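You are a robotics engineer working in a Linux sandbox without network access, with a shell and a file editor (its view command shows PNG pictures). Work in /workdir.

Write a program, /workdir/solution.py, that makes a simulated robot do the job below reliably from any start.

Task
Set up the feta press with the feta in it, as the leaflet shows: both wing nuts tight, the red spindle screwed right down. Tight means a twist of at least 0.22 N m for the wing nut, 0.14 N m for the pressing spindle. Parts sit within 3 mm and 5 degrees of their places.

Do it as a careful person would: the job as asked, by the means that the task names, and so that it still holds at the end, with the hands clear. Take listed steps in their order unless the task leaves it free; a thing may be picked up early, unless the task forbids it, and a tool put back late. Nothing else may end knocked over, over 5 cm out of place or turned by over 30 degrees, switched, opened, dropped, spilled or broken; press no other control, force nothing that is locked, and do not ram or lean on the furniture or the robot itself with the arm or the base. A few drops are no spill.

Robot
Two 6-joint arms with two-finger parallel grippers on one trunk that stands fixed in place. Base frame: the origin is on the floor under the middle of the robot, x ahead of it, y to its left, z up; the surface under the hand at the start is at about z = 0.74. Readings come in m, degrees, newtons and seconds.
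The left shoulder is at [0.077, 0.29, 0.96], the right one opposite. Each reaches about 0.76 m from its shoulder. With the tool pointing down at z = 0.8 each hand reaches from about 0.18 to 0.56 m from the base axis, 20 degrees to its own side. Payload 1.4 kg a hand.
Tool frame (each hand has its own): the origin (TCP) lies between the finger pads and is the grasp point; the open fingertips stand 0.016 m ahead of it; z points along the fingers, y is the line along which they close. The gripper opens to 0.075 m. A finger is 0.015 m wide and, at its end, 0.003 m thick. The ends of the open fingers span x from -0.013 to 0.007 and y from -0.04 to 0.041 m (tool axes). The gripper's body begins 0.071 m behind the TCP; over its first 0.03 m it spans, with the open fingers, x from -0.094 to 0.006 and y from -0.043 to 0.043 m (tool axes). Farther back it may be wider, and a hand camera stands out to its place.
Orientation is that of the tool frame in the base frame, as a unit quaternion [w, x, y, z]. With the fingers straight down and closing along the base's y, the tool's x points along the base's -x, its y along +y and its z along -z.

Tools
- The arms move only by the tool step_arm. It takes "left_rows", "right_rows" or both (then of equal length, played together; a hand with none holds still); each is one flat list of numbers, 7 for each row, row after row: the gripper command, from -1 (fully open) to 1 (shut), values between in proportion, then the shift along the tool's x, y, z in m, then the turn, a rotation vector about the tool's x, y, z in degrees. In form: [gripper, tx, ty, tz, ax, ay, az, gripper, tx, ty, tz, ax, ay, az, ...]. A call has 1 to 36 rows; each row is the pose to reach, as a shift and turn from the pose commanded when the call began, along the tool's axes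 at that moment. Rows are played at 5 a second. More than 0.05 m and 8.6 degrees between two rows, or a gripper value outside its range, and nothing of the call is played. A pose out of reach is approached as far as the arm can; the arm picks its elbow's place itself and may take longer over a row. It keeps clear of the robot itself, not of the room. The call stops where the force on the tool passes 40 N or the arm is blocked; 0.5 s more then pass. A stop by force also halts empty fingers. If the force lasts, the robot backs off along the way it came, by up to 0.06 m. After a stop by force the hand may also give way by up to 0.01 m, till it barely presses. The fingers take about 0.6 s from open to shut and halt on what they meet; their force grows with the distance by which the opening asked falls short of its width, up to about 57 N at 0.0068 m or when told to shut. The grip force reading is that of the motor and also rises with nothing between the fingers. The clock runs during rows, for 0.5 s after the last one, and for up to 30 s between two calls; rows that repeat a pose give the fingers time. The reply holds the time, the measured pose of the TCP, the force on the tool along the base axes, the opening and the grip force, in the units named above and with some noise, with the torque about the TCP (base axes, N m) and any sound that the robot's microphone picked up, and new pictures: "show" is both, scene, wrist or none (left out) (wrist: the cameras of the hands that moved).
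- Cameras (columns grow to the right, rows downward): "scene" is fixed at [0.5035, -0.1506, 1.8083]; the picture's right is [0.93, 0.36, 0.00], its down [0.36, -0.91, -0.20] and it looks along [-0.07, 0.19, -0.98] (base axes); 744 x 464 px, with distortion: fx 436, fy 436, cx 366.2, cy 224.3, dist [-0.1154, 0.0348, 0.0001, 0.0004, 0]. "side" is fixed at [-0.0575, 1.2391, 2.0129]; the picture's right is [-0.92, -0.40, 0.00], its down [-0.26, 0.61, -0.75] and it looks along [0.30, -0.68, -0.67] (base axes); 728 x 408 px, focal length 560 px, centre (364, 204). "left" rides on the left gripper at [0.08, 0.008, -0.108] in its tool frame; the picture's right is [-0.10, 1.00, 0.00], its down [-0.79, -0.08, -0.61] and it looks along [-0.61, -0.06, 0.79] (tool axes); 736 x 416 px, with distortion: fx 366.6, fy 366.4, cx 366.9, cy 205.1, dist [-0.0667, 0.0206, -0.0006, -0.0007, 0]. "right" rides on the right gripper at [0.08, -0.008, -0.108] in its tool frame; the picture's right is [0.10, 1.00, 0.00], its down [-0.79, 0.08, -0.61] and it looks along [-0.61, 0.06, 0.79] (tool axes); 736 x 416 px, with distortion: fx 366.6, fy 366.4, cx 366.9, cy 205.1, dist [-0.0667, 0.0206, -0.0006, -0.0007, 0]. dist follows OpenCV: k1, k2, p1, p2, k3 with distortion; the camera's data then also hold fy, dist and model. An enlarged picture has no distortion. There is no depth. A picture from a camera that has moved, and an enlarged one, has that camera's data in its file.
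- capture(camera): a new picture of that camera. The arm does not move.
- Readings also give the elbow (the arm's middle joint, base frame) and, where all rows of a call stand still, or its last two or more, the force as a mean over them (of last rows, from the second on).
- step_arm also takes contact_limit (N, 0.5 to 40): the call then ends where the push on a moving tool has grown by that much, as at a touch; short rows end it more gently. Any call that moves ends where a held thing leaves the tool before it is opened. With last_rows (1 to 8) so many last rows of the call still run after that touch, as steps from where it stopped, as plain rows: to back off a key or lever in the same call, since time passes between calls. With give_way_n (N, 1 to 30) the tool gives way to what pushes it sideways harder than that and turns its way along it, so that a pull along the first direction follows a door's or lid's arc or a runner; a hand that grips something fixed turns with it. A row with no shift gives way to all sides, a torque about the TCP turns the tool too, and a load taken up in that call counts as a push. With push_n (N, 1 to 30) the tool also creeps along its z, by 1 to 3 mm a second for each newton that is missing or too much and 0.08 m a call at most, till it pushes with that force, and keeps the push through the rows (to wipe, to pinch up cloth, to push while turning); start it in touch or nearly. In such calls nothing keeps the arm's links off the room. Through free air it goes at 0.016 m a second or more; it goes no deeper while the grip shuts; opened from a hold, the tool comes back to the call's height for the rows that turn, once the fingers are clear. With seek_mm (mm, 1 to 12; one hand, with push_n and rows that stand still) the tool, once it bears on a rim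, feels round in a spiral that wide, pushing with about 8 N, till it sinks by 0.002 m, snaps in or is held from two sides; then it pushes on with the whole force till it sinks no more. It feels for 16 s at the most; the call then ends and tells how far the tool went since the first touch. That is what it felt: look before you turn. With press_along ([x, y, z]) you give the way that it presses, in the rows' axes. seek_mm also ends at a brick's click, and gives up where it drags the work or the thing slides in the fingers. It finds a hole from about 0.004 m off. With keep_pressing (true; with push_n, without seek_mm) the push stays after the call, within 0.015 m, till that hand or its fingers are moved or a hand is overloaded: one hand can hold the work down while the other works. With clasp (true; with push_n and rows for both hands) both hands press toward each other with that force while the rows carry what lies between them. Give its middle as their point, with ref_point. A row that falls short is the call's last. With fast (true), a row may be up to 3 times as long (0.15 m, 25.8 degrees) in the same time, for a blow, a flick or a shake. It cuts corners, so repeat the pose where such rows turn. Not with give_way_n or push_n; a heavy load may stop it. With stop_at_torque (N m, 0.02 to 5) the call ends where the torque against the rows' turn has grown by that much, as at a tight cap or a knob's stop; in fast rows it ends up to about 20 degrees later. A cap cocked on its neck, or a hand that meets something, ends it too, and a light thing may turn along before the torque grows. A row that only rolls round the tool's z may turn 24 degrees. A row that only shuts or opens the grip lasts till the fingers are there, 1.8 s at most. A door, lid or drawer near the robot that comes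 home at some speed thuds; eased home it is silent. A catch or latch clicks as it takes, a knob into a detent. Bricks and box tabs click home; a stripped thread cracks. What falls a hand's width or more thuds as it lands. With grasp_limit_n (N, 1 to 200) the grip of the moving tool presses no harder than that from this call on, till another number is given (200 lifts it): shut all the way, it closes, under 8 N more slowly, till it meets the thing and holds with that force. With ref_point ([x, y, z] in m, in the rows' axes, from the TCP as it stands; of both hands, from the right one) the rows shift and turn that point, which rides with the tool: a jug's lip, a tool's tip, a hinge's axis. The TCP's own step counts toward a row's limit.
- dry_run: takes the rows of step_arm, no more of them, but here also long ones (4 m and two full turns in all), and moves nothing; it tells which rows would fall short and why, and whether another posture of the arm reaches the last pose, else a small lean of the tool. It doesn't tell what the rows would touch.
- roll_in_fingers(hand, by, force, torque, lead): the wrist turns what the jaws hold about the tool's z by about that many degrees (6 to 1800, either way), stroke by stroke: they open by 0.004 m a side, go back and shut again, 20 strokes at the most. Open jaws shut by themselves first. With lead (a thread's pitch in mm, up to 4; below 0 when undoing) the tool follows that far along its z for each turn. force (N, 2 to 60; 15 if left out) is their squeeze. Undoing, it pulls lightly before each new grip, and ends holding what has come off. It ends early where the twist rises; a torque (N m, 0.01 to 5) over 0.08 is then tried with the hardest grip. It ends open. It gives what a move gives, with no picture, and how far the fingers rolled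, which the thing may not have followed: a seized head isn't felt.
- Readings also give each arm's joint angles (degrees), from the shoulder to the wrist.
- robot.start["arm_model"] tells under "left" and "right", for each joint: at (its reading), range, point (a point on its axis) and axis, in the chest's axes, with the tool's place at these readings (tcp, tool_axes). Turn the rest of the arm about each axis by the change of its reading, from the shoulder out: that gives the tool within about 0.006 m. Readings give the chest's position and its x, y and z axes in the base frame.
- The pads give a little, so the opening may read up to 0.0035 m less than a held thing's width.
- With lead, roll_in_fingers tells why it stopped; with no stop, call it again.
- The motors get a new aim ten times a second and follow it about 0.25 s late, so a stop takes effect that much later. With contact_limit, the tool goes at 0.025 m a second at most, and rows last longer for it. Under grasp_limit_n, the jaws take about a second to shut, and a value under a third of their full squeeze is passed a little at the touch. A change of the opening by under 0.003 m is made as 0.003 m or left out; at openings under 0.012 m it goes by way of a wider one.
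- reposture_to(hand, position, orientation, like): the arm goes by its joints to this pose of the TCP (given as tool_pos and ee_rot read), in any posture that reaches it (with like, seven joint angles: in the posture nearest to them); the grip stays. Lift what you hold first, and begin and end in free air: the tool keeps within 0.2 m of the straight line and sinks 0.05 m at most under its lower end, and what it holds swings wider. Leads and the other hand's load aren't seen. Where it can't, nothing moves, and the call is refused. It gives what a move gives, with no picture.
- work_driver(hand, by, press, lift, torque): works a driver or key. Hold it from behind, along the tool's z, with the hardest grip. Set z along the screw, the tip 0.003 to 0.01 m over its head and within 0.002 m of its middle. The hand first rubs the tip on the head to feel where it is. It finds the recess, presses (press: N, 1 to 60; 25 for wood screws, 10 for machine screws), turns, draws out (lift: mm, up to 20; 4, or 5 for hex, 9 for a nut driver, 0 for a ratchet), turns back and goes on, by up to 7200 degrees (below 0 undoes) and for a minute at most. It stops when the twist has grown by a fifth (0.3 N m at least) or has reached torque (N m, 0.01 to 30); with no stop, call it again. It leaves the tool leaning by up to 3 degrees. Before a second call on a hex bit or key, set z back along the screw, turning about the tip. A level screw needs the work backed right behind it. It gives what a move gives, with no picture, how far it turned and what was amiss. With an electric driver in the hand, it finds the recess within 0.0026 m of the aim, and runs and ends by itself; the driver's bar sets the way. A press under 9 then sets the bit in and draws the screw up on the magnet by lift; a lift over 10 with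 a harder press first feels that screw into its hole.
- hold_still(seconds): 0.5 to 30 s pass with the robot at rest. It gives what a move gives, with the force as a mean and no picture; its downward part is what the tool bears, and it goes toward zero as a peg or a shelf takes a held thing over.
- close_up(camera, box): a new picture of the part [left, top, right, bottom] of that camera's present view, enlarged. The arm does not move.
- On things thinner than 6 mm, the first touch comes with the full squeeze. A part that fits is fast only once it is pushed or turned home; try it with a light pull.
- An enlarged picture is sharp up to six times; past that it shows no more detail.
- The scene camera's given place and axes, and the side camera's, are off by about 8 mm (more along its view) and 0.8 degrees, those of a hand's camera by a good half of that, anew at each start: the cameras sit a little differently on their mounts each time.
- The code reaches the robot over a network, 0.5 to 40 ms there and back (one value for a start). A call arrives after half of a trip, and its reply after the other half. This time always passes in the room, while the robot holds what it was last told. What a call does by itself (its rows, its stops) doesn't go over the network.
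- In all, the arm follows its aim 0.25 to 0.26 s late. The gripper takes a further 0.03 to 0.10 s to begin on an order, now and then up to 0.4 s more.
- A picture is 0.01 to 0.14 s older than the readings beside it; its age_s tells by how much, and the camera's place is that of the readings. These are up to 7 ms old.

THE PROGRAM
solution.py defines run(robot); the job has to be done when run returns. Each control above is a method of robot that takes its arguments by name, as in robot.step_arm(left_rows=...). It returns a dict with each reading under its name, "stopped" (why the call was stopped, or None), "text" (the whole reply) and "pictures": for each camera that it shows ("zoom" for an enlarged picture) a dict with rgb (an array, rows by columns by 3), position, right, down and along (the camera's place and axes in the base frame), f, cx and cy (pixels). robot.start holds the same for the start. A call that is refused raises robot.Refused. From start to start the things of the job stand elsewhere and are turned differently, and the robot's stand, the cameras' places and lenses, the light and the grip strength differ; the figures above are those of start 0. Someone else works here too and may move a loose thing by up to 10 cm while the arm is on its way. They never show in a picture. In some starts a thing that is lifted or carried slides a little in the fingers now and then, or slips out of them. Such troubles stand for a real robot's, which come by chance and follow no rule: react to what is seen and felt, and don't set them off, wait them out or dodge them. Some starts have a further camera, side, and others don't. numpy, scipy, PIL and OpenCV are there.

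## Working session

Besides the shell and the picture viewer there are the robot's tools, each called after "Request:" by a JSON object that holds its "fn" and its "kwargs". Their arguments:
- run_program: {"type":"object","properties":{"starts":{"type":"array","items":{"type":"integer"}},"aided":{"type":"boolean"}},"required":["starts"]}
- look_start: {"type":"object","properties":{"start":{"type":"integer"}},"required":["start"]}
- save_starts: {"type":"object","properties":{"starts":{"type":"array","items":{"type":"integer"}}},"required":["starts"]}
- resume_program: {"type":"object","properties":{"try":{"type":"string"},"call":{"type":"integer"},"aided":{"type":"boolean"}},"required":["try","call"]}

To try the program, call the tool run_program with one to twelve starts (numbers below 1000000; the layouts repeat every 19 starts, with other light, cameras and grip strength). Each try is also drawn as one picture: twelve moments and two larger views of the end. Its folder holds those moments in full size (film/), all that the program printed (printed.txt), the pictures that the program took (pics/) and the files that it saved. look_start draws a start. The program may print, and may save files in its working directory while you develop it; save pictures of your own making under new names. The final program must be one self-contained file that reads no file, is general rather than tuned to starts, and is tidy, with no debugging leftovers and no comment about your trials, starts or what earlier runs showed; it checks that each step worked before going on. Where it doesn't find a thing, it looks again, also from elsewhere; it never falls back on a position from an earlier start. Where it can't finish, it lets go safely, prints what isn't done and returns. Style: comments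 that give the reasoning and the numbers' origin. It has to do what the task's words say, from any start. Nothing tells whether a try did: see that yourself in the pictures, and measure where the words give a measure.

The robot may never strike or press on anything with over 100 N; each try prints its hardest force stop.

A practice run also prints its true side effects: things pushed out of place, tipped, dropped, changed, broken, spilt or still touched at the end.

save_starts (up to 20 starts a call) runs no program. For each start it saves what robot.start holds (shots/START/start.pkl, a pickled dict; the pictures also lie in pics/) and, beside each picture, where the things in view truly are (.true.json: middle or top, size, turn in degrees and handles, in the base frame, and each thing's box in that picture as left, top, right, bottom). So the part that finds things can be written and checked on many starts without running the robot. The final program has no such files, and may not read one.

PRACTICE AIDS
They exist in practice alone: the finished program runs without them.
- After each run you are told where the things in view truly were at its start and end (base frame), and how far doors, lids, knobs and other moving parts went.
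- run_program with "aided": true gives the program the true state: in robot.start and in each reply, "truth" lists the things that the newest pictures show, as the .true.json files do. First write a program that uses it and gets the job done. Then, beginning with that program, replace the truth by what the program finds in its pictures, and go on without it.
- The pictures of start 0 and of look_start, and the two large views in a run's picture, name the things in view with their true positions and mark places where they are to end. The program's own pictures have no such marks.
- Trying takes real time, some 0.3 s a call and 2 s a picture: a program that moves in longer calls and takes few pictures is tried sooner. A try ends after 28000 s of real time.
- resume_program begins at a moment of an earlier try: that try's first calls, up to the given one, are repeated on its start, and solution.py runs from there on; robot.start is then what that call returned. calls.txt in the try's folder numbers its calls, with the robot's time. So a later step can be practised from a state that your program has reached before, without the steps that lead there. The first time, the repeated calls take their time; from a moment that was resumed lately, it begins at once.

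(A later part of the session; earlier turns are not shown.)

```bash
cd /workdir; cat dev/dv.py
```

```text
"""Development wrapper: logging, truth, checkpoints."""
import sys,os,time,pickle,glob,traceback,functools
import lib
from lib import *
np.set_printoptions(suppress=True,linewidth=220,precision=1)
KIND={'press base':'base','drip tray':'tray','drain plate':'drain','cheese mould':'mould','feta block':'feta','pressing plate':'plate','spacer tube':'tube','cross bar':'bar','wing nut':'nut','pressing spindle':'spindle','green prep board':'green board','white prep board':'white board'}
S=dict(n=0,t=0,f=None,pic=0,depth=0)
def log(*a):
    if S['f'] is None: S['f']=open('log.txt','w',buffering=1)
    print('%4d %6.1f'%(S['n'],S['t'])+' '*S['depth'],*a,file=S['f'])
def mm(d): return np.r_[d[:3]/MM,d[3:]/DEG]
def overlay(w,pic,cam,name,things=None,scale=1):
    im=pic.rgb[:,:,::-1].copy()
    for t in things or w.things:
        if t.shape is None or (things is None and t.kind in('cradle','peg')): continue
        s=Sight(pic,cam.T,t.shape,t.T,w.blockers(t,cam))
        if len(s.edge):
            for u in s.pixels: cv2.circle(im,(int(u[0]*16),int(u[1]*16)),12,(255,0,255),-1,cv2.LINE_AA,4)
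    os.makedirs('ov',exist_ok=True); cv2.imwrite('ov/'+name+'.jpg',cv2.resize(im,None,fx=scale,fy=scale,interpolation=cv2.INTER_AREA))
def patch(cls,name):
    def deco(f):
        old=getattr(cls,name)
        @functools.wraps(old)
        def new(*a,**k): return f(old,*a,**k)
        setattr(cls,name,new)
    return deco
@patch(Rig,'call')
def _(old,s,control,**a):
    S['n']+=1; before={x.hand:x.read for x in s.arms}
    try: r=old(s,control,**a)
    except Exception as e:
        log('REFUSED',control,e); raise
    S['t']=r.get('time_s',S['t']); S['last']=r
    if 'truth' in r and r['truth']: S['truth']=r['truth']
    if control not in('capture','close_up'):
        with open('moves.pkl','ab') as f: pickle.dump((S['n'],control,a,before,{k:v for k,v in r.items() if k not in('pictures','truth')}),f)
        hs=[h for h in HANDS if h+'_rows' in a] or [a.get('hand','left')]
        for h in hs:
            arm=s.world.arms[h]; o={k:v for k,v in a.items() if not k.endswith('rows')}
            log(control[:4],h[0],len(a.get(h+'_rows',[]))//7,o or '','p',arm.T[:3,3]/MM,'q',arm.q.round().astype(int),'w%.1f g%.0f'%(arm.width/MM,r[h+'_gripper_force']),'F',r.get(h+'_mean force',r[h+'_wrist_force']),'M',r[h+'_torque'],('STOP '+str(r['stopped']).replace('the force on the tool changed by as much as was asked','touch')[:110]) if r['stopped'] else '')
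        extra=[l for l in r['text'].split('\n') if not l.startswith(('time_s','left_','right_','chest','truth','left joints allow','right joints allow','stopped in row')) and l.strip()]
        if extra: log('   text:',' | '.join(extra)[:500])
    return r
FITS=[]
@patch(Fit,'__init__')
def _(old,s,*a,**k):
    old(s,*a,**k); FITS.append(s); del FITS[:-5]
@patch(Rig,'measure')
def _(old,s,thing,picture,camera,*slacks,**kw):
    FITS.clear(); w=s.world; T0=inv(camera.T)@thing.T; L0=thing.T; r=old(s,thing,picture,camera,*slacks,**kw)
    if r is not None:
        d=gap(L0,thing.T if False else camera.T@T0); d=gap(camera.T@T0,thing.T); c=np.sqrt(np.diag(w.doubt(thing,camera)))
        log('  see',thing.kind,camera.kind,'f%d'%picture.f[0],r,' '.join('[%.2f %.2f n%d]'%(f.support,f.tint,len(f.sight.edge)) for f in FITS),'d',mm(d),'sd',mm(c))
        if S.get('ov',1) and (slacks or r is False) and camera.kind!='scene': overlay(w,picture,camera,'%04d_%s'%(S['n'],thing.kind.replace(' ','')),[thing])
    elif slacks: log('  see',thing.kind,'out of sight')
    return r
@patch(Rig,'steer')
def _(old,s,arm,T,within=MM):
    old(s,arm,T,within); log('  steer miss',mm(gap(T,arm.T)))
@patch(Rig,'route')
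def _(old,s,arm,goal):
    t=time.process_time(); r=old(s,arm,goal); log('  route rows',len(r),'cpu %.1f'%(time.process_time()-t)); return r
def trace(cls,*names):
    for name in names:
        def f(old,s,*a,name=name,**k):
            log('>>',name,*[getattr(x,'kind',None) or getattr(x,'hand','') for x in a]); S['depth']+=1
            try: return old(s,*a,**k)
            except Trouble as e:
                log('!!',name,e); raise
            finally: S['depth']-=1
        patch(cls,name)(f)
trace(Hands,'take','hover','insert','release','shed','set_down','line_up'); trace(Surveyor,'calibrate','survey','search'); trace(Job,'find_again')
@patch(lib,'next_leg')
def _(old,world,thing,seats,known=()):
    t=time.process_time(); r=old(world,thing,seats,known)
    if r: log('leg',thing.kind,r[0].hand,'grasp',r[1][:3,3]/MM,'z',r[1][:3,2].round(2).tolist(),'y',r[1][:3,1].round(2).tolist(),'direct' if r[3] in seats else 'via %s'%(r[3].T[:3,3]/MM),'cpu %.1f'%(time.process_time()-t))
    return r
def compare(w,truth):
    out=[]
    for t in w.things:
        c=apply(t.T,t.shape.middle); e=[c-o['centre'] for o in truth if KIND.get(o['name'])==t.kind]
        if e: out.append('%s %s'%(t.kind,(min(e,key=np.linalg.norm)/MM).round().astype(int)))
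    return ' '.join(out)
def save(rig,name):
    r=rig.robot; rig.robot=None; pickle.dump((rig,S['n']),open('ck_%s.pkl'%name,'wb')); rig.robot=r; log('CHECKPOINT',name,'after call',S['n'])
def resume(robot):
    """the checkpoint whose time and readings match robot.start"""
    if robot.start['time_s']==0: return None,None
    k=os.getcwd().split('start')[-1]; best=None
    for f in sorted(glob.glob('/workdir/runs/*_start%s/ck_*.pkl'%k),reverse=True):
        try: rig,n=pickle.load(open(f,'rb'))
        except Exception: continue
        e=max(np.linalg.norm(a.read[:3,3]-robot.start[a.hand+'_tool_pos']) for a in rig.arms)+abs(getattr(rig,'_t',0)-robot.start['time_s'])*1e-4
        if best is None or e<best[0]-1e-7: best=e,rig,n,f
    e,rig,n,f=best
    for t in rig.world.members:
        if getattr(t,'kind',None) in SHAPES: t.shape=SHAPES[t.kind]
        if not hasattr(t,'tried'): t.tried=[]
    if 'scene' not in rig.lenses: rig.lenses['scene']=Picture(robot.capture(camera='scene')['pictures']['scene']); n+=1
    rig.robot=robot; S['n']=n; log('resumed',f,e); return rig,f.split('ck_')[-1][:-4]
_save=save
def save(rig,name): rig._t=S['t']; _save(rig,name)
trace(Job,'stack','recover','centre_mould')
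def report(R):
    w=R.world; b=w.base
    return ' '.join('%s%s'%(t.kind[:3],np.r_[t.local[:3,3]/MM,wrap(yaw_of(t.local),180)].round(1).tolist()) for t in w.things if t.parent is b)
trace(Fitter,'start_thread','screw_down')
@patch(Fitter,'stroke')
def _(old,s,arm,thing,side,**k):
    q=arm.q[5]; r=old(s,arm,thing,side,**k); log('### stroke roll %.0f..%.0f lean %.0f z %.1f'%(q,arm.q[5],angle_between(arm.T[:3,2],-Z),thing.local[2,3]/MM),r); return r
trace(Hauler,'drag'); trace(Job,'find_on_press'); trace(Surveyor,'take_stock')
@patch(lib,'plan_drag')
def _(old,world):
    r=old(world); log('plan_drag',r[0].hand,'grasp',r[1][:3,3]/MM,'z',r[1][:3,2].round(2).tolist(),'from',world.base.T[:2,3]/MM,'%.0f'%yaw_of(world.base.T),'to',r[3][-1][:2,3]/MM,'%.0f'%yaw_of(r[3][-1]),'stretch %.3f'%stretch(*flat(r[3][-1]))); return r
@patch(Job,'persist')
def _(old,s,step,*a,**k):
    name=step.__name__
    if name=='mount' and not S.get('first'): save(s,'%s%s'%(a[0].kind,a[1] or ''))
    S['first']=False
    if name=='mount' and S.get('until')==a[0].kind: raise Trouble('(until)')
    return old(s,step,*a,**k)
@patch(Job,'recover')
def _(old,s,trouble,again):
    S.setdefault('troubles',[]).append('%d:%s'%(S['n'],str(trouble).replace('the ','')[:42])); log('TROUBLE',trouble); return old(s,trouble,again)
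@patch(Hands,'check_aim')
def _(old,s,arm,seat):
    old(s,arm,seat); log('  aim',mm(gap(seat.T,arm.held.T)),'stray %.1f'%(stray(arm.held,seat.T)/MM),'infingers',mm(gap(getattr(arm,'_g',arm.held.local),arm.held.local)))
@patch(Hands,'take')
def _(old,s,arm,thing,grasp,width,**k):
    arm._g=inv(grasp); old(s,arm,thing,grasp,width,**k); log('  taken',mm(gap(arm._g,thing.local)))
def true_stack():
    ts=S.get('truth') or []; b=[o for o in ts if o['name']=='press base']
    if not b: return ''
    b=b[0]; R=rot(Z,-b['yaw'])
    return ' '.join('%s%s%+.0f'%(KIND[o['name']][:3],(R@(np.array(o['centre'])-[*b['centre'][:2],TABLE])/MM).round(1).tolist(),wrap(o['yaw']-b['yaw'],180)) for o in ts if o['name'] in KIND and o is not b and np.hypot(*(np.array(o['centre'])-b['centre'])[:2])<0.1)
@patch(Hands,'release')
def _(old,s,arm,seat):
    old(s,arm,seat)
    if seat.on: log('EST',report(s)); log('TRU',true_stack())
@patch(Surveyor,'survey')
def _(old,s):
    r=old(s); log('FOUND',' '.join('%s%s'%(t.kind,(apply(t.T,t.shape.middle)/MM).round().astype(int).tolist()) for t in s.world.things)); return r
@patch(Fitter,'find_in_place')
def _(old,s,arm,thing):
    old(s,arm,thing); log('TRU2',true_stack().split('tub')[0])
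@patch(Hauler,'look_over_press')
def _(old,s,*a,**k):
    r=old(s,*a,**k); log('EST3',report(s).split('tub')[0]); log('TRU3',true_stack().split('tub')[0]); return r
def main(robot,until=None):
    R,name=resume(robot); S['until']=until; t0=time.time()
    try:
        if R is None: R=Job(robot); R.prepare()
        else: S['first']=True
        R.assemble(); print('DONE',end=' ')
    except Trouble as e: print('GAVE UP',R.undone[0],e); log('GAVE UP',e)
    except Exception as e: print('CRASH',repr(e)); log(traceback.format_exc()[-1500:])
    try: R.persist(R.stand_clear,tries=3)
    except Exception as e: print('CLEAR',repr(e)); log(traceback.format_exc()[-1500:])
    log('END',report(R)); import resource; print('real %.0f cpu %.0f rss %d'%(time.time()-t0,time.process_time(),resource.getrusage(0).ru_maxrss/1024),S.get('troubles',''))
```

```bash
cd /workdir/dev/src; cat p00_head.py p10_shape.py p20_parts.py
```

```text
"""Sets up the feta press as its leaflet shows."""
import contextlib
import functools
import itertools

import cv2
import numpy as np
from scipy.spatial import ConvexHull
from scipy.spatial.transform import Rotation

MM = 0.001
DEG = np.pi / 180
HANDS = ("left", "right")
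X, Y, Z = np.eye(3)


# --------------------------------------------------------------------------------------
# Poses
# --------------------------------------------------------------------------------------
def rot(axis, degrees):
    return Rotation.from_rotvec(np.asarray(axis, float) * degrees * DEG).as_matrix()


def pose(p=(0, 0, 0), R=None):
    T = np.eye(4)
    T[:3, 3] = p
    if R is not None:
        T[:3, :3] = R
    return T


def inv(T):
    return pose(-T[:3, :3].T @ T[:3, 3], T[:3, :3].T)


def apply(T, points):
    return points @ T[:3, :3].T + T[:3, 3]


def unit(v):
    return v / np.maximum(np.linalg.norm(v, axis=-1, keepdims=True), 1e-12)


def rotvec(R):
    return Rotation.from_matrix(R).as_rotvec()


def nudge(T, d):
    """T shifted by d[:3] and turned about its own origin by d[3:], both along the outer axes."""
    return pose(T[:3, 3] + d[:3], Rotation.from_rotvec(d[3:]).as_matrix() @ T[:3, :3])


def gap(A, B):
    """The d for which nudge(A, d) is B."""
    return np.r_[B[:3, 3] - A[:3, 3], rotvec(B[:3, :3] @ A[:3, :3].T)]


def shifted(T, by):
    return pose(T[:3, 3] + by, T[:3, :3])


def yaw_of(T):
    return np.arctan2(T[1, 0], T[0, 0]) / DEG


def angle_between(a, b):
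    return np.arccos(np.clip(np.dot(unit(a), unit(b)), -1, 1)) / DEG


def wrap(degrees, period=360.0):
    return (degrees + period / 2) % period - period / 2


def skew(v):
    return np.array([[0, -v[2], v[1]], [v[2], 0, -v[0]], [-v[1], v[0], 0]])


DOWN = np.diag([-1.0, 1.0, -1.0])  # fingers down, closing along y, camera towards the robot


# --------------------------------------------------------------------------------------
# Shapes: unions of convex pieces, with the edges that a camera can see on them
# --------------------------------------------------------------------------------------
def ring(r, z, at=(0, 0), n=24):
    a = np.arange(n) * 2 * np.pi / n
    return np.c_[at[0] + r * np.cos(a), at[1] + r * np.sin(a), np.full(n, float(z))]


def rect(hx, hy, z, r=0.0, at=(0, 0)):
    """Outline of a rectangle with half sides hx, hy and corners of radius r."""
    turns = np.linspace(0, 90, 5) if r else [45.0]
    return np.array([[at[0] + sx * (hx - r) + r * np.cos((90 * k + a) * DEG),
                      at[1] + sy * (hy - r) + r * np.sin((90 * k + a) * DEG), z]
                     for k, (sx, sy) in enumerate([(1, 1), (-1, 1), (-1, -1), (1, -1)]) for a in turns])


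def block(x, y, z):
    return np.array(list(itertools.product(x, y, z)), float)


def cylinder(r, z0, z1, at=(0, 0), top=None, n=24):
    return np.vstack([ring(r, z0, at, n), ring(top or r, z1, at, n)])


def soft_block(hx, hy, z0, z1, r):
    """A block with all edges rounded to radius r."""
    return np.vstack([rect(hx - r + r * s, hy - r + r * s, z, max(r * s, 0.05))
                      for s, c in [(0.38, 0.92), (0.71, 0.71), (0.92, 0.38), (1.0, 0.0)]
                      for z in (z0 + r - r * c, z1 - r + r * c)] +
                     [rect(hx - r, hy - r, z, 0.05) for z in (z0, z1)])


def both_ways(points):
    return [points, points * [-1, -1, 1]]


class Shape:
    """pieces: (corner points in mm, colour) for each convex piece; marks: closed outlines in mm on
    upward faces (holes, slots, inlays); step: the spacing of the samples along edges, in mm."""

    def __init__(self, pieces, marks=(), step=3.0):
        self.corners = [p * MM for p, _ in pieces]
        self.colours = [c for _, c in pieces]
        self.colour = next(c for c in self.colours if c)
        self.step = step * MM
        hulls = [ConvexHull(p) for p in self.corners]
        self.planes = [np.unique(np.round(h.equations, 7), axis=0) for h in hulls]
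        self.middles = np.array([(p.max(0) + p.min(0)) / 2 for p in self.corners])
        self.radii = np.array([np.linalg.norm(p - m, axis=1).max() for p, m in zip(self.corners, self.middles)])
        self.points = np.vstack([h.points[h.vertices] for h in hulls])
        self.middle = (self.points.max(0) + self.points.min(0)) / 2
        self.radius = np.linalg.norm(self.points - self.middle, axis=1).max()
        self._sample_edges(hulls, marks)
        self._sample_faces(hulls, 1.5 * step * MM)
        cloud = np.vstack([self.points, self.at, self.skin])  # thinned out, to check clearances with
        self.cloud = cloud[np.unique(np.round(cloud / max(1.2 * self.step, 3 * MM)), axis=0, return_index=True)[1]]

    def _sample_edges(self, hulls, marks):
        rows = []

        def add(a, b, n1, n2, piece, carry):
            """Samples along a..b; carry hands the unused length on, so short facets aren't oversampled."""
            length = np.linalg.norm(b - a)
            n = int((length + carry) / step)
            for k in range(n):
                rows.append(np.r_[a + (b - a) * (k + 0.5) / n, (b - a) / length, n1, n2, piece])
            return length + carry - n * step

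        for piece, h in enumerate(hulls):
            step = min(self.step, max(self.radii[piece] / 5, MM))  # small features fix a pose best
            carry = step / 2
            for i, (corners, beside) in enumerate(zip(h.simplices, h.neighbors)):
                for k, j in enumerate(beside):
                    n1, n2 = h.equations[i, :3], h.equations[j, :3]
                    if j > i and n1 @ n2 < 0.9999:
                        a, b = h.points[np.delete(corners, k)]
                        carry = add(a, b, n1, n2, piece, carry)
        rows = np.array(rows)
        # A seam between two pieces is no edge: round a true one, less than half the space is solid.
        side = np.cross(rows[:, 3:6], rows[:, 6:9])
        solid = sum(self.depth(rows[:, :3] + 0.2 * MM * (np.cos(a) * rows[:, 6:9] + np.sin(a) * side)) > 0
                    for a in (np.arange(36) + 0.5) * 10 * DEG)
        rows = list(rows[solid < 18])
        for outline in marks:
            step = min(self.step, max(np.ptp(outline, axis=0).max() * MM / 8, MM))
            carry = step / 2
            for a, b in zip(outline * MM, np.roll(outline, -1, 0) * MM):
                carry = add(a, b, Z, Z, -1, carry)
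        rows = np.array(rows)
        self.at, self.along, self.n1, self.n2 = rows[:, :3], rows[:, 3:6], rows[:, 6:9], rows[:, 9:12]
        self.piece = rows[:, 12].astype(int)
        self.sharp = (np.sum(self.n1 * self.n2, 1) < np.cos(50 * DEG)) | (self.piece < 0)

    def _sample_faces(self, hulls, step):
        """Points spread over the outer surface, each with its normal and its piece."""
        rng = np.random.default_rng(0)
        rows = []
        for piece, h in enumerate(hulls):
            a, b, c = h.points[h.simplices].transpose(1, 0, 2)
            area = np.linalg.norm(np.cross(b - a, c - a), axis=1) / 2
            n = int(area.sum() / step ** 2) + 4
            k = np.searchsorted(np.cumsum(area), (np.arange(n) + 0.5) / n * area.sum())
            w = rng.dirichlet([1, 1, 1], n)
            rows.append(np.c_[w[:, :1] * a[k] + w[:, 1:2] * b[k] + w[:, 2:] * c[k], h.equations[k, :3], np.full(n, piece)])
        rows = np.vstack(rows)
        rows = rows[self.depth(rows[:, :3] + 0.2 * MM * rows[:, 3:6]) < 0]
        self.skin, self.skin_normal = rows[:, :3], rows[:, 3:6]
        self.skin_tinted = np.array([c is not None for c in self.colours])[rows[:, 6].astype(int)]

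    def depth(self, points):
        """How far each point lies inside the shape; below zero, about its distance outside."""
        return np.max([-(points @ e[:, :3].T + e[:, 3]).max(1) for e in self.planes], 0)

    def hides(self, eye, points, margin):
        """Which of the points the shape, grown by margin, hides from the eye (all in its own frame)."""
        hidden = np.zeros(len(points), bool)
        rays = points - eye
        length = np.linalg.norm(rays, axis=1)
        to = self.middles - eye
        ahead = rays @ to.T / length[:, None]
        reach = self.radii + 2 * max(margin, 0)
        near = (np.sum(to ** 2, 1) - ahead ** 2 < reach ** 2) & (ahead - reach < length[:, None])
        for k in np.flatnonzero(near.any(0)):
            i = np.flatnonzero(near[:, k] & ~hidden)
            e = self.planes[k]
            slope = rays[i] @ e[:, :3].T
            t = (margin - e[:, 3] - e[:, :3] @ eye) / np.where(np.abs(slope) < 1e-12, 1e-12, slope)
            enter = np.where(slope <= -1e-12, t, 0).max(1)
            leave = np.where(slope > -1e-12, t, 1).min(1)
            hidden[i] = enter < np.minimum(leave, 1)
        return hidden




# --------------------------------------------------------------------------------------
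# The parts, in mm as measured from pictures. Origin: middle of the underside; x: the long side.
# --------------------------------------------------------------------------------------
TABLE = 0.74
BOARD = 12 * MM
CRADLED = 7 * MM  # the bar lies 10 mm above the board on its cradles, unless it has left them
ROD_X, ROD_TOP, HUB = 88 * MM, 134 * MM, 8.5 * MM


def base_shape():
    places = [(sx * x, sy * y) for x, y in [(75, 30), (45, 52.5)] for sx in (1, -1) for sy in (1, -1)]
    pins = [np.vstack([cylinder(3.8, 25, 27.2, at, n=16), ring(1.4, 30.7, at, 16)]) for at in places]
    rods = both_ways(cylinder(3.95, 25, 126, (88, 0))) + both_ways(cylinder(3.95, 126, 134, (88, 0)))
    return Shape([(soft_block(110, 62.5, 0, 25, 4), "wood")] + [(p, None) for p in rods + pins],
                 [ring(3.95, 25, at) for at in places + [(88, 0), (-88, 0)]], step=3.5)


def tray_shape():
    outer, inner = rect(69.7, 47.2, 0, 4.5), rect(67.6, 45.1, 0, 2.4)
    runs = [list(range(k, k + 5)) for k in range(0, 20, 5)] + [[k - 1, k] for k in range(0, 20, 5)]  # corners, then sides
    walls = [np.vstack([outer[run], inner[run]]) for run in runs]
    pieces = [np.vstack([outer, outer + 3 * Z])] + [np.vstack([w, w + 17.6 * Z]) for w in walls]
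    return Shape([(p, "steel") for p in pieces], [rect(67, 44.5, 5.8, 2)])  # the floor's fillet gleams


def drain_shape():
    rail = [[x, y, z] for x in (-35, 35) for y, z in [(34, 6), (34, 8.3), (37, 12.7), (39.8, 12.7), (39.8, 6)]]
    tab = [[x, y, z] for y in (-14, 14) for x, z in [(56.6, 6), (56.6, 19.5), (59.6, 27.5), (64.5, 27.5), (64.5, 6)]]
    pieces = [block((-65, 65), (-42.7, 42.7), (0, 6))] + both_ways(np.array(rail)) + both_ways(np.array(tab))
    return Shape([(p, "blue") for p in pieces], [rect(1.4, 24, 6, at=(x, 0)) for x in range(-45, 50, 10)])


def mould_shape():
    walls = both_ways(block((-55.5, 55.5), (29.5, 33), (0, 55))) + both_ways(block((52, 55.5), (-33, 33), (0, 55)))
    return Shape([(p, "yellow") for p in walls])


def nut_shape():
    wing = [[x, y, z] for y in (-1.8, 1.8) for x, z in [(7, 3), (11.7, 3), (20.8, 12.2), (20.8, 20.8), (15, 22.6), (7, 12.8)]]
    return Shape([(p, "brass") for p in [cylinder(8.5, 0, 13, n=32)] + both_ways(np.array(wing))], [ring(5.1, 13)], step=1.2)


def spindle_shape():
    knob = [cylinder(10, 40.6, 49.4), cylinder(18.3, 49.4, 63)] + [cylinder(6, 49.4, 63, p[:2], n=16) for p in ring(17.5, 0, n=6)]
    return Shape([(cylinder(5.4, 0, 40.6), None)] + [(p, "red") for p in knob], step=1.5)


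SHAPES = {
    "base": base_shape(), "tray": tray_shape(), "drain": drain_shape(), "mould": mould_shape(),
    "feta": Shape([(soft_block(50.1, 27.5, 0, 40.3, 4.6), "cream")]),
    "plate": Shape([(block((-50.8, 50.8), (-28.3, 28.3), (0, 7.7)), "wood"), (cylinder(12.9, 7.7, 29.5), "wood")], [ring(9.1, 29.5)], 2),
    "tube": Shape([(cylinder(8.9, 0, 86, n=32), "black")], [ring(4.8, 86)], 2),
    "bar": Shape([(block((-105, 105), (-16, 16), (0, 13.8)), "brown")],
                 [ring(4.7, 13.8, (88, 0)), ring(4.7, 13.8, (-88, 0)), ring(12.1, 13.8), ring(6.5, 13.8)], 2),
    "nut": nut_shape(), "spindle": spindle_shape(),
    "holder": Shape([(cylinder(14, 0, 22, n=32), "white")], [ring(6.6, 22)], 2),
    "green board": Shape([(block((-124.8, 124.8), (-164.8, 164.8), (0, 12)), "green")], step=7),
    "white board": Shape([(block((-124.8, 124.8), (-164.8, 164.8), (0, 12)), "white")], step=7),
    "leaflet": Shape([(np.array([[x, y, z] for y in (-210, 210) for x, z in [(-96, 0), (38, 265), (96, 0)]]), "print")], step=9),
    "cradle": Shape([(p, "white") for p in both_ways(block((43, 55), (-23, 23), (-10, 9)))], step=5),
    "peg": Shape([(cylinder(4.5, 0, 14, n=8), "white")]),
}
ON_TABLE = ("green board", "white board", "leaflet", "base")
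FLAT = ("green board", "white board", "cradle", "peg")  # these hide nothing

# A finger in the tool's axes, from its tip back: z, x of its two edges, y of its outer and inner face.
FINGER_SECTIONS = [(16, 5.3, -5.5, 2.6, 0), (10.7, 7.3, -10.4, 2.3, 0), (2, 7.2, -18.2, 3.7, 0), (-13.7, 7.5, -31.6, 6.35, 0.8),
                   (-26.6, 7.7, -43, 11.4, 1.5), (-45.1, 7.8, -61, 19.2, 2.9), (-56, 7.8, -100, 25, 2)]
OPEN = 0.075


def finger_pieces(side, width=0.0, bulk=0.0):
    """bulk: how much thicker than at its edge the finger is taken to be, as a share."""
    cuts = [np.array([[front, inner, z], [front, outer * (1 + bulk), z], [back, inner + 2 + bulk * outer, z], [back, inner, z]])
            for z, front, back, outer, inner in FINGER_SECTIONS]
    return [((np.vstack(pair) + width / 2 / MM * Y) * [1, side, 1], "black") for pair in zip(cuts, cuts[1:])]


def jaws_shape(width):
    """Both fingers as their own camera sees them: only their outlines stand out."""
    shape = Shape(finger_pieces(1, width)[:-1] + finger_pieces(-1, width)[:-1], step=1.5)
    shape.sharp[:] = False
    return shape


FINGERS = {side: Shape(finger_pieces(side, bulk=0.2), step=2) for side in (1, -1)}
PALM = Shape([(block((-103, 8), (-50, 50), (-86, -56)), "black"), (block((-30, 8), (-66, 66), (-75, -55)), "black"),
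              (cylinder(31, -215, -86, (-45, 0), n=12), "black"), (block((-20, 75), (-14, 14), (-133, -115)), "black"),
              (soft_block(19, 26, -143, -104, 12) + 88 * X, "black")], step=3)
RAIL = Shape([(block((-103, 8), (-66, 66), (-86, -55)), "black")], step=30)  # what of the palm its own camera sees


def gripper(T, width):
    """The gripper's shapes with their poses, for a tool pose and an opening."""
    return [(FINGERS[side], T @ pose(side * width / 2 * Y)) for side in (1, -1)] + [(PALM, T)]
```

```bash
cd /workdir/dev/src; cat p90_job.py p82_drag.py
```

```text
# --------------------------------------------------------------------------------------
# The job
# --------------------------------------------------------------------------------------
# In the leaflet's order. For each kind, in mm: what guides it, its height on that, how far above that
# its guides begin, from how high it may be let go, and how far off the base's middle it may end.
STACK = {"tray": ("base", 25, 5.7, 2, 2.3), "drain": ("base", 28, 14.6, 5, 2), "mould": ("base", 34, 21.5, 2, 2),
         "feta": ("mould", 0, 55, 36, 12), "plate": ("mould", 40.3, 14.7, 2, 3), "tube": ("base", 25, 109, 10, 3), "bar": ("base", 111, 23, 3, 3)}


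STEPS_OF_LEAFLET = [("tray", 0), ("drain", 0), ("mould", 0), ("feta", 0), ("plate", 0), ("tube", 1), ("tube", -1), ("bar", 0),
                    ("nut", 1), ("nut", -1), ("spindle", 0)]  # with the side, for what goes on a rod


class Job(Fitter):
    def __init__(self, robot):
        super().__init__(robot)
        self.undone, self.loose = list(STEPS_OF_LEAFLET), []

    def seats_for(self, thing, side):
        guide, *sizes = STACK[thing.kind]
        height, entry, fall, within = np.array(sizes) * MM
        return [Seat(self.world.all(guide)[0], pose((side * ROD_X, 0, height), rot(Z, yaw)), entry, fall, within)
                for yaw in range(0, 360, 30 if side else 180)]

    def bed(self, thing, seat):
        """Notes that what sits in its seat is level and at that seat's height, which pictures tell least well."""
        off = gap(seat.T, thing.T) * [1, 1, 0, 0, 0, 1] * (thing.kind not in ("feta", "tube"))
        self.world.reset(thing, nudge(seat.T, off), spread((0.6, 0.6, 0.3), (0.2, 0.2, 0.5)), self.world.base)

    def stack(self, thing, side):
        seats = self.seats_for(thing, side)
        seat = next((seat for seat in seats if thing.parent is self.world.base and sits(thing, seat)), None)
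        if seat is None:
            arm, seat = self.fetch(thing, seats)
            self.insert(arm, seat)
            self.release(arm, seat)
        if not sits(thing, seat):
            aside, above, turn = misfit(thing, seat)
            raise Trouble(f"the {thing.kind} sits {aside / MM:.1f} mm aside, {above / MM:.1f} mm high and {turn:.1f} degrees askew")
        self.bed(thing, seat)

    def mount(self, thing, side):
        if thing not in self.world.things:
            self.find_again(thing)
        self.bring_within_reach()
        if thing.kind in STACK:
            return self.stack(thing, side)
        if not on_thread(thing):
            self.start_thread(thing, side)
        self.screw_down(thing, side)

    def centre_mould(self):
        """The feta and the plate push the mould aside on their way in, and it creeps while the nuts are turned.
        With their own play in it they might then be 3 mm off. They follow it back."""
        mould = self.world.all("mould")[0]
        seat = min(self.seats_for(mould, 0), key=lambda seat: stray(mould, seat.T))
        for _ in range(3):
            leg = next_leg(self.world, mould, [seat])
            if leg is None or leg[3] is not seat:
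                break
            arm, grasp, width, _ = leg
            self.stir(mould)
            self.look_over_press(arm)
            if misfit(mould, seat)[0] < 1.3 * MM:
                break
            with contextlib.suppress(Trouble):  # whatever happens, it stays where it is
                try:
                    self.take(arm, mould, grasp, width, lift=3 * MM)
                    for beyond in (1.2 * MM * unit(gap(mould.T, seat.T)[:3] * [1, 1, 0]), 0 * Z):  # what it drags along trails by its play
                        self.steer(arm, shifted(seat.T @ inv(mould.local), beyond + 1.5 * MM * Z), 0.5 * MM)
                finally:
                    if arm.held:
                        self.release(arm, seat)
            self.bed(mould, seat)

    def over_press(self, thing):
        """Whether this is a part that is believed to be on the base."""
        base = self.world.base
        at = apply(inv(base.T) @ thing.T, thing.shape.middle)
        return thing is not base and thing in self.world.things and (np.abs(at[:2]) < base.shape.points.max(0)[:2]).all()

    def find_on_press(self, thing, arm):
        """Looks from two sides whether the thing is on the press: dropped into its place, where it was believed
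        to be, or anywhere."""
        world, base, (kind, side) = self.world, self.world.base, self.undone[0]
        guesses = [(inv(base.T) @ thing.T, spread(10, 12))] * int(self.over_press(thing))
        if guesses and thing.kind == kind in STACK:
            seat = min(self.seats_for(thing, side), key=lambda seat: stray(thing, seat.T))
            guesses.insert(0, (inv(base.T) @ seat.T, spread(6, 14 if kind == "feta" else 3)))
        for roll in (-60, 60):
            picture = self.look_over_press(arm, roll, thing)
            for guess, slack in guesses:
                world.reset(thing, base.T @ guess, spread(1, 2), base)
                if self.look_at(arm, thing, STILL, slack, picture=picture):
                    return True
            if self.discover(thing, picture, arm.camera, square_about(base.T[:3, 3], 0.14), on=base):
                return True
        return False

    def find_again(self, thing, wary=False):
        """Finds a lost thing. What has moved it may have moved others as well. wary: the scene camera may have
        mistaken something for it, so only a close look counts."""
        world, base, near = self.world, self.world.base, thing.T[:3, 3]
        arms = sorted((arm for arm in self.arms if not arm.held), key=lambda arm: np.linalg.norm(HIP[arm.hand] - base.T[:3, 3]))
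        if self.over_press(thing) and self.find_on_press(thing, arms.pop(0)):
            return
        picture = self.take_stock(thing)
        if (not wary and self.discover(thing, picture, world.scene)) or self.look_for(thing, near):
            return
        if thing is not base and (any(self.find_on_press(thing, arm) for arm in arms)
                                  or (not wary and self.discover(thing, picture, world.scene, square_about(base.T[:3, 3], 0.14), on=base))):
            return
        if not self.search(thing, near):
            raise Lost(thing, "isn't to be found")

    def recover(self, trouble, again):
        """again: whether the last tries have failed too; then a load is put down, to be taken anew."""
        lost = getattr(trouble, "thing", None)
        if isinstance(trouble, Stuck) and again and not isinstance(lost.parent, Arm):
            self.shove(lost)
        for arm in self.arms:
            if arm.held and (arm.held is lost or again):
                self.shed(arm)
        if isinstance(trouble, Blocked):
            self.take_stock()
        if lost:
            self.find_again(lost, again)

    def persist(self, step, *arguments, tries=22):
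        """Runs a step till it works, putting right between the tries what can be put right."""
        trouble = None
        for k in range(tries):
            try:
                if trouble:
                    self.recover(trouble, k % 3 == 0)
                return step(*arguments)
            except Trouble as error:
                print(f"A hitch: {error}.")
                trouble = error
        raise trouble

    def prepare(self):
        self.loose = [thing for thing in self.persist(self.survey, tries=2) if thing is not self.world.base]
        for arm in self.arms:
            self.persist(self.calibrate, arm)
        for thing in self.loose:  # what hasn't been seen yet may stand in the fingers' way
            if thing not in self.world.things:
                self.persist(self.search, thing, thing.T[:3, 3])
        for spindle in self.world.all("spindle"):
            if not self.world.all("holder"):
                self.persist(self.look_for, Thing(self.world, "holder", spindle.T, LYING), spindle.T[:3, 3])

    def assemble(self):
        while self.undone:
            kind, side = self.undone[0]
            thing = max((t for t in self.loose if t.kind == kind), key=lambda t: t in self.world.things)
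            if kind == "spindle":
                self.persist(self.centre_mould)
            self.persist(self.mount, thing, side)
            if kind == "plate":
                self.persist(self.centre_mould)
            self.loose.remove(thing)
            self.undone.pop(0)

    def stand_clear(self):
        for arm in self.arms:
            if arm.held:
                self.shed(arm)
        for arm in self.arms:
            self.park(arm)


def run(robot):
    job = Job(robot)
    try:
        job.prepare()
        job.assemble()
        print("The press is set up.")
    except Trouble as trouble:
        print(f"Stopped, since {trouble}. Not done: {', '.join(kind for kind, _ in job.undone)}.")
    try:
        job.persist(job.stand_clear, tries=3)
    except Trouble as trouble:
        print(f"The hands may not be clear, since {trouble}.")


# --------------------------------------------------------------------------------------
# Dragging the base within reach
# --------------------------------------------------------------------------------------
# A hand can give a nut half a turn up to 0.44 m from its swing axis, and with a slight lean up to 0.475 m.
EASY_REACH, FAIR_REACH, FULL_REACH = 0.42, 0.458, 0.472
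SKID = 0.11  # torque over force of the base's friction, in m, as its turn under a sideways pull shows
LEGS, STEPS = 2, 6  # a pull has two straight legs, since a thing led by one point can't go sideways at once
FOOTPRINT = np.array([x + 1j * y for x in np.linspace(-110, 110, 9) for y in np.linspace(-62.5, 62.5, 5) if abs(x) > 100 or abs(y) > 60]) * MM


def flat(T):
    """Place and heading on the table, each as a complex number."""
    return complex(*T[:2, 3]), unit(T[:2, 0]) @ [1, 1j]


def stretch(place, heading):
    """How far the less handy of the rods is from the swing axis nearer to it."""
    return np.max([np.min([abs(place + side * ROD_X * heading - complex(*hip[:2])) for hip in HIP.values()], 0) for side in (1, -1)], 0)


def trail(T, side, pulls):
    """Places and headings that the base goes through, for each row of pulls on one of its rods."""
    place, heading = flat(T)
    rod, heading, track = place + side * ROD_X * heading, np.full(len(pulls), heading), []
    for step in np.repeat(pulls / STEPS, STEPS, axis=1).T:
        rod = rod + step
        heading = heading * np.exp(1j * side * ROD_X * (step / heading).imag / (SKID ** 2 + ROD_X ** 2))
        track.append([rod - side * ROD_X * heading, heading])
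    return np.transpose(track, (1, 2, 0))


def best_pull(world, relief, side):
    """The cost and the base's poses of the shortest pull that brings both rods well within reach. The base
    keeps 10 mm from the boards and overhangs the table by 20 mm at most."""
    free = (relief.height < TABLE + 3 * MM).astype("u1")
    room = relief.CELL * (cv2.distanceTransform(free, cv2.DIST_L2, 5) - cv2.distanceTransform(1 - free, cv2.DIST_L2, 5))

    def crowding(places, headings):
        outline = places[..., None] + headings[..., None] * FOOTPRINT
        gaps = np.minimum(room.take(relief.cells(np.stack([outline.real, outline.imag], -1))) - 10 * MM, outline.real - world.edge + 20 * MM)
        return np.maximum(-gaps.min(-1), 0)

    rng, T = np.random.default_rng(), world.base.T
    now, pulls = crowding(*np.array(flat(T))[:, None]), np.zeros((1, LEGS))
    for scatter in (0.08, 0.03, 0.01):
        pulls = pulls[rng.integers(len(pulls), size=4000)] + scatter * rng.normal(size=(4000, LEGS, 2)) @ [1, 1j]
        places, headings = trail(T, side, pulls)
        crowded, turned_by = crowding(places, headings), np.angle(headings[:, -1] / flat(T)[1])
        costs = ((np.maximum(stretch(places[:, -1], headings[:, -1]) - EASY_REACH, 0) / 0.015) ** 2 + np.abs(pulls).sum(1) / 0.1 + (turned_by / (30 * DEG)) ** 2
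                 + (np.maximum(crowded.max(1) - now, 0) / (4 * MM)) ** 2 + crowded[:, -1] / (10 * MM))
        best, pulls = costs.argmin(), pulls[np.argsort(costs)[:40]]
    return costs[best], [pose((p.real, p.imag, T[2, 3]), rot(Z, np.angle(h) / DEG)) for p, h in zip(places[best], headings[best])]


def plan_drag(world):
    """The arm, grasp and width, and the base's poses, for the best pull, or for as much of it as one grip can do.
    The fingers take a rod, or the tube on it, low enough for the press not to tip."""
    base, *riders = group = world.group(world.base)
    relief, plans = Relief(world, group), []
    cloud = np.vstack([base.shape.cloud] + [apply(t.local, t.shape.cloud) for t in riders])
    for side in (1, -1):
        cost, poses = best_pull(world, relief, side)
        grasps, widths, _ = (column[side * grasps_of("base")[0][:, 0, 3] > 0] for column in grasps_of("base"))
        if any(t.kind == "tube" and side * t.local[0, 3] > 0 for t in riders):
            widths = np.full(len(grasps), PINCHES["tube"][0][2] * MM)
        for arm in world.arms.values():
            if not arm.held:
                costs = np.maximum.accumulate([take_costs(arm, relief, T @ grasps, widths, cost) for T in [base.T] + poses[1::2]])
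                plans += [(costs[n, k] + 0.6 * (len(poses) - 2 * n), arm, grasps[k], widths[k], poses[:2 * n]) for n, k in np.argwhere(np.isfinite(costs)) if n > 1]
    for _, arm, grasp, width, poses in sorted(plans, key=lambda plan: plan[0]):
        if all(clears(moved(grasp, back=back), width + WIDE, cloud, 2 * MM) for back in (0, BACK_OFF / 2, BACK_OFF)):
            return arm, grasp, width, poses
    raise Trouble("no hand can take hold of the base")


def plan_shove(world, thing, by=40 * MM):
    """The arm, and the tool's first and last pose, for pushing a thing into the open with the shut fingertips.
    Chance has a say, so that a shove which didn't help isn't repeated."""
    everything, others, rng = Relief(world), Relief(world, [thing]), np.random.default_rng()
    cloud, middle = apply(thing.T, thing.shape.cloud), apply(thing.T, thing.shape.middle)
    turns = [rot(Z, yaw) @ DOWN @ rot(Y, lean) for yaw in range(0, 360, 30) for lean in range(-45, 46, 15)]
    best = np.inf, None
    for way in ring(1, 0, n=16):
        end = middle + by * way
        if end[0] < world.edge + 0.06 or others.lack(cloud + np.linspace(by / 4, by, 4)[:, None, None] * way, 0).max() > max(others.lack(cloud, 0), 4 * MM):
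            continue
        cost = 15 * max(others.lack(end + ring(35 * MM, 0, n=8), 2), 0) + 15 * np.linalg.norm(end[:2] - (0.35, 0.1)) + rng.random()
        for back in np.arange(0, thing.shape.radius + 25 * MM, 6 * MM):
            tip = middle - back * way
            tip[2] = everything.tops(tip) + 5 * MM
            ahead, beside, above = ((cloud - tip) @ np.c_[way, np.cross(Z, way), Z]).T
            met = ahead[(ahead > 0) & (np.abs(beside) < 6 * MM) & (above > 2 * MM)]
            if len(met):
                firsts = np.array([pose(tip - 16 * MM * R[:, 2], R) for R in turns])
                path = np.array([pose(s * (met.min() + by) * way) @ firsts for s in np.linspace(0, 1, 5)])
                clear = np.max([everything.gripper_lack(firsts, 0), *(others.gripper_lack(tools, 0) for tools in path[1:])], 0) < 0
                for arm in world.arms.values():
                    costs = np.where(clear, cost + 10 * back + strain(arm, path[0], LIFT) + strain(arm, path[-1], LIFT), np.inf)
                    best = min(best, (costs.min(), (arm, *path[[0, -1], costs.argmin()])), key=lambda pair: pair[0])
    return best[1]


class Hauler(Hands):
    def shove(self, thing):
        plan = plan_shove(self.world, thing)
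        if plan is None:
            return
        arm, first, last = plan
        first, last = inv(thing.T) @ first, inv(thing.T) @ last
        self.travel(arm, moved(thing.T @ first, up=50 * MM))
        if self.look_at(arm, thing, NUDGED) is not False:
            self.jaws(arm, 0, grasp_limit_n=7)
            self.feel(arm, thing.T @ first, 4)
            self.feel(arm, thing.T @ last, 6)
            thing.local = thing.local @ pose(0.7 * gap(first, last)[:3])
            self.move(arm, moved(arm.T, up=LIFT))
            self.jaws(arm, OPEN, grasp_limit_n=200)

    def drag(self):
        world, base = self.world, self.world.base
        arm, grasp, width, poses = plan_drag(world)
        planned = base.T
        if stretch(*flat(poses[-1])) > stretch(*flat(planned)) - 4 * MM and len(poses) == LEGS * STEPS:
            return  # it stands as well as it can
        self.approach(arm, base, grasp, width)
        if np.linalg.norm(gap(planned, base.T) * [1, 1, 0, 0, 0, 0.1]) > 8 * MM:
            self.back_off(arm)
            return
        self.grip(arm, base, width, SQUEEZE["base"])
        wound = np.zeros(6)  # the soft arm trails its command by up to 30 mm, and would spring on when it lets go
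        for T in poses:
            if self.move(arm, T @ grasp, contact_limit=20) not in (None, SHORT):
                wound *= 0
                break
            wound += gap(arm.read, arm.asked)
        self.play(arm, [nudge(arm.read, -wound)] * 2)
        rod = about(T[:3, 3] - (T @ grasp)[:3, 3])
        world.reset(base, shifted(T, gap(T @ grasp, arm.T)[:3] * [1, 1, 0]), rod @ spread((3, 3, 0.15), (0.08, 0.08, 8)) @ rod.T)
        self.let_go(arm, width + NARROW)
        self.look_over_press(arm)

    def look_over_press(self, arm, roll=0, skip=None):
        self.travel(arm, self.viewpoint(arm, apply(self.world.base.T, 50 * MM * Z), 0.3, roll))
        picture = self.snap(arm)
        self.check_press(picture, arm.camera, skip)
        return picture

    def bring_within_reach(self):
        """A press that is partly set up is dragged only if there is no other way."""
        for _ in range(4):
            if stretch(*flat(self.world.base.T)) < (FULL_REACH if self.world.group(self.world.base)[1:] else FAIR_REACH):
                break
            self.drag()
```

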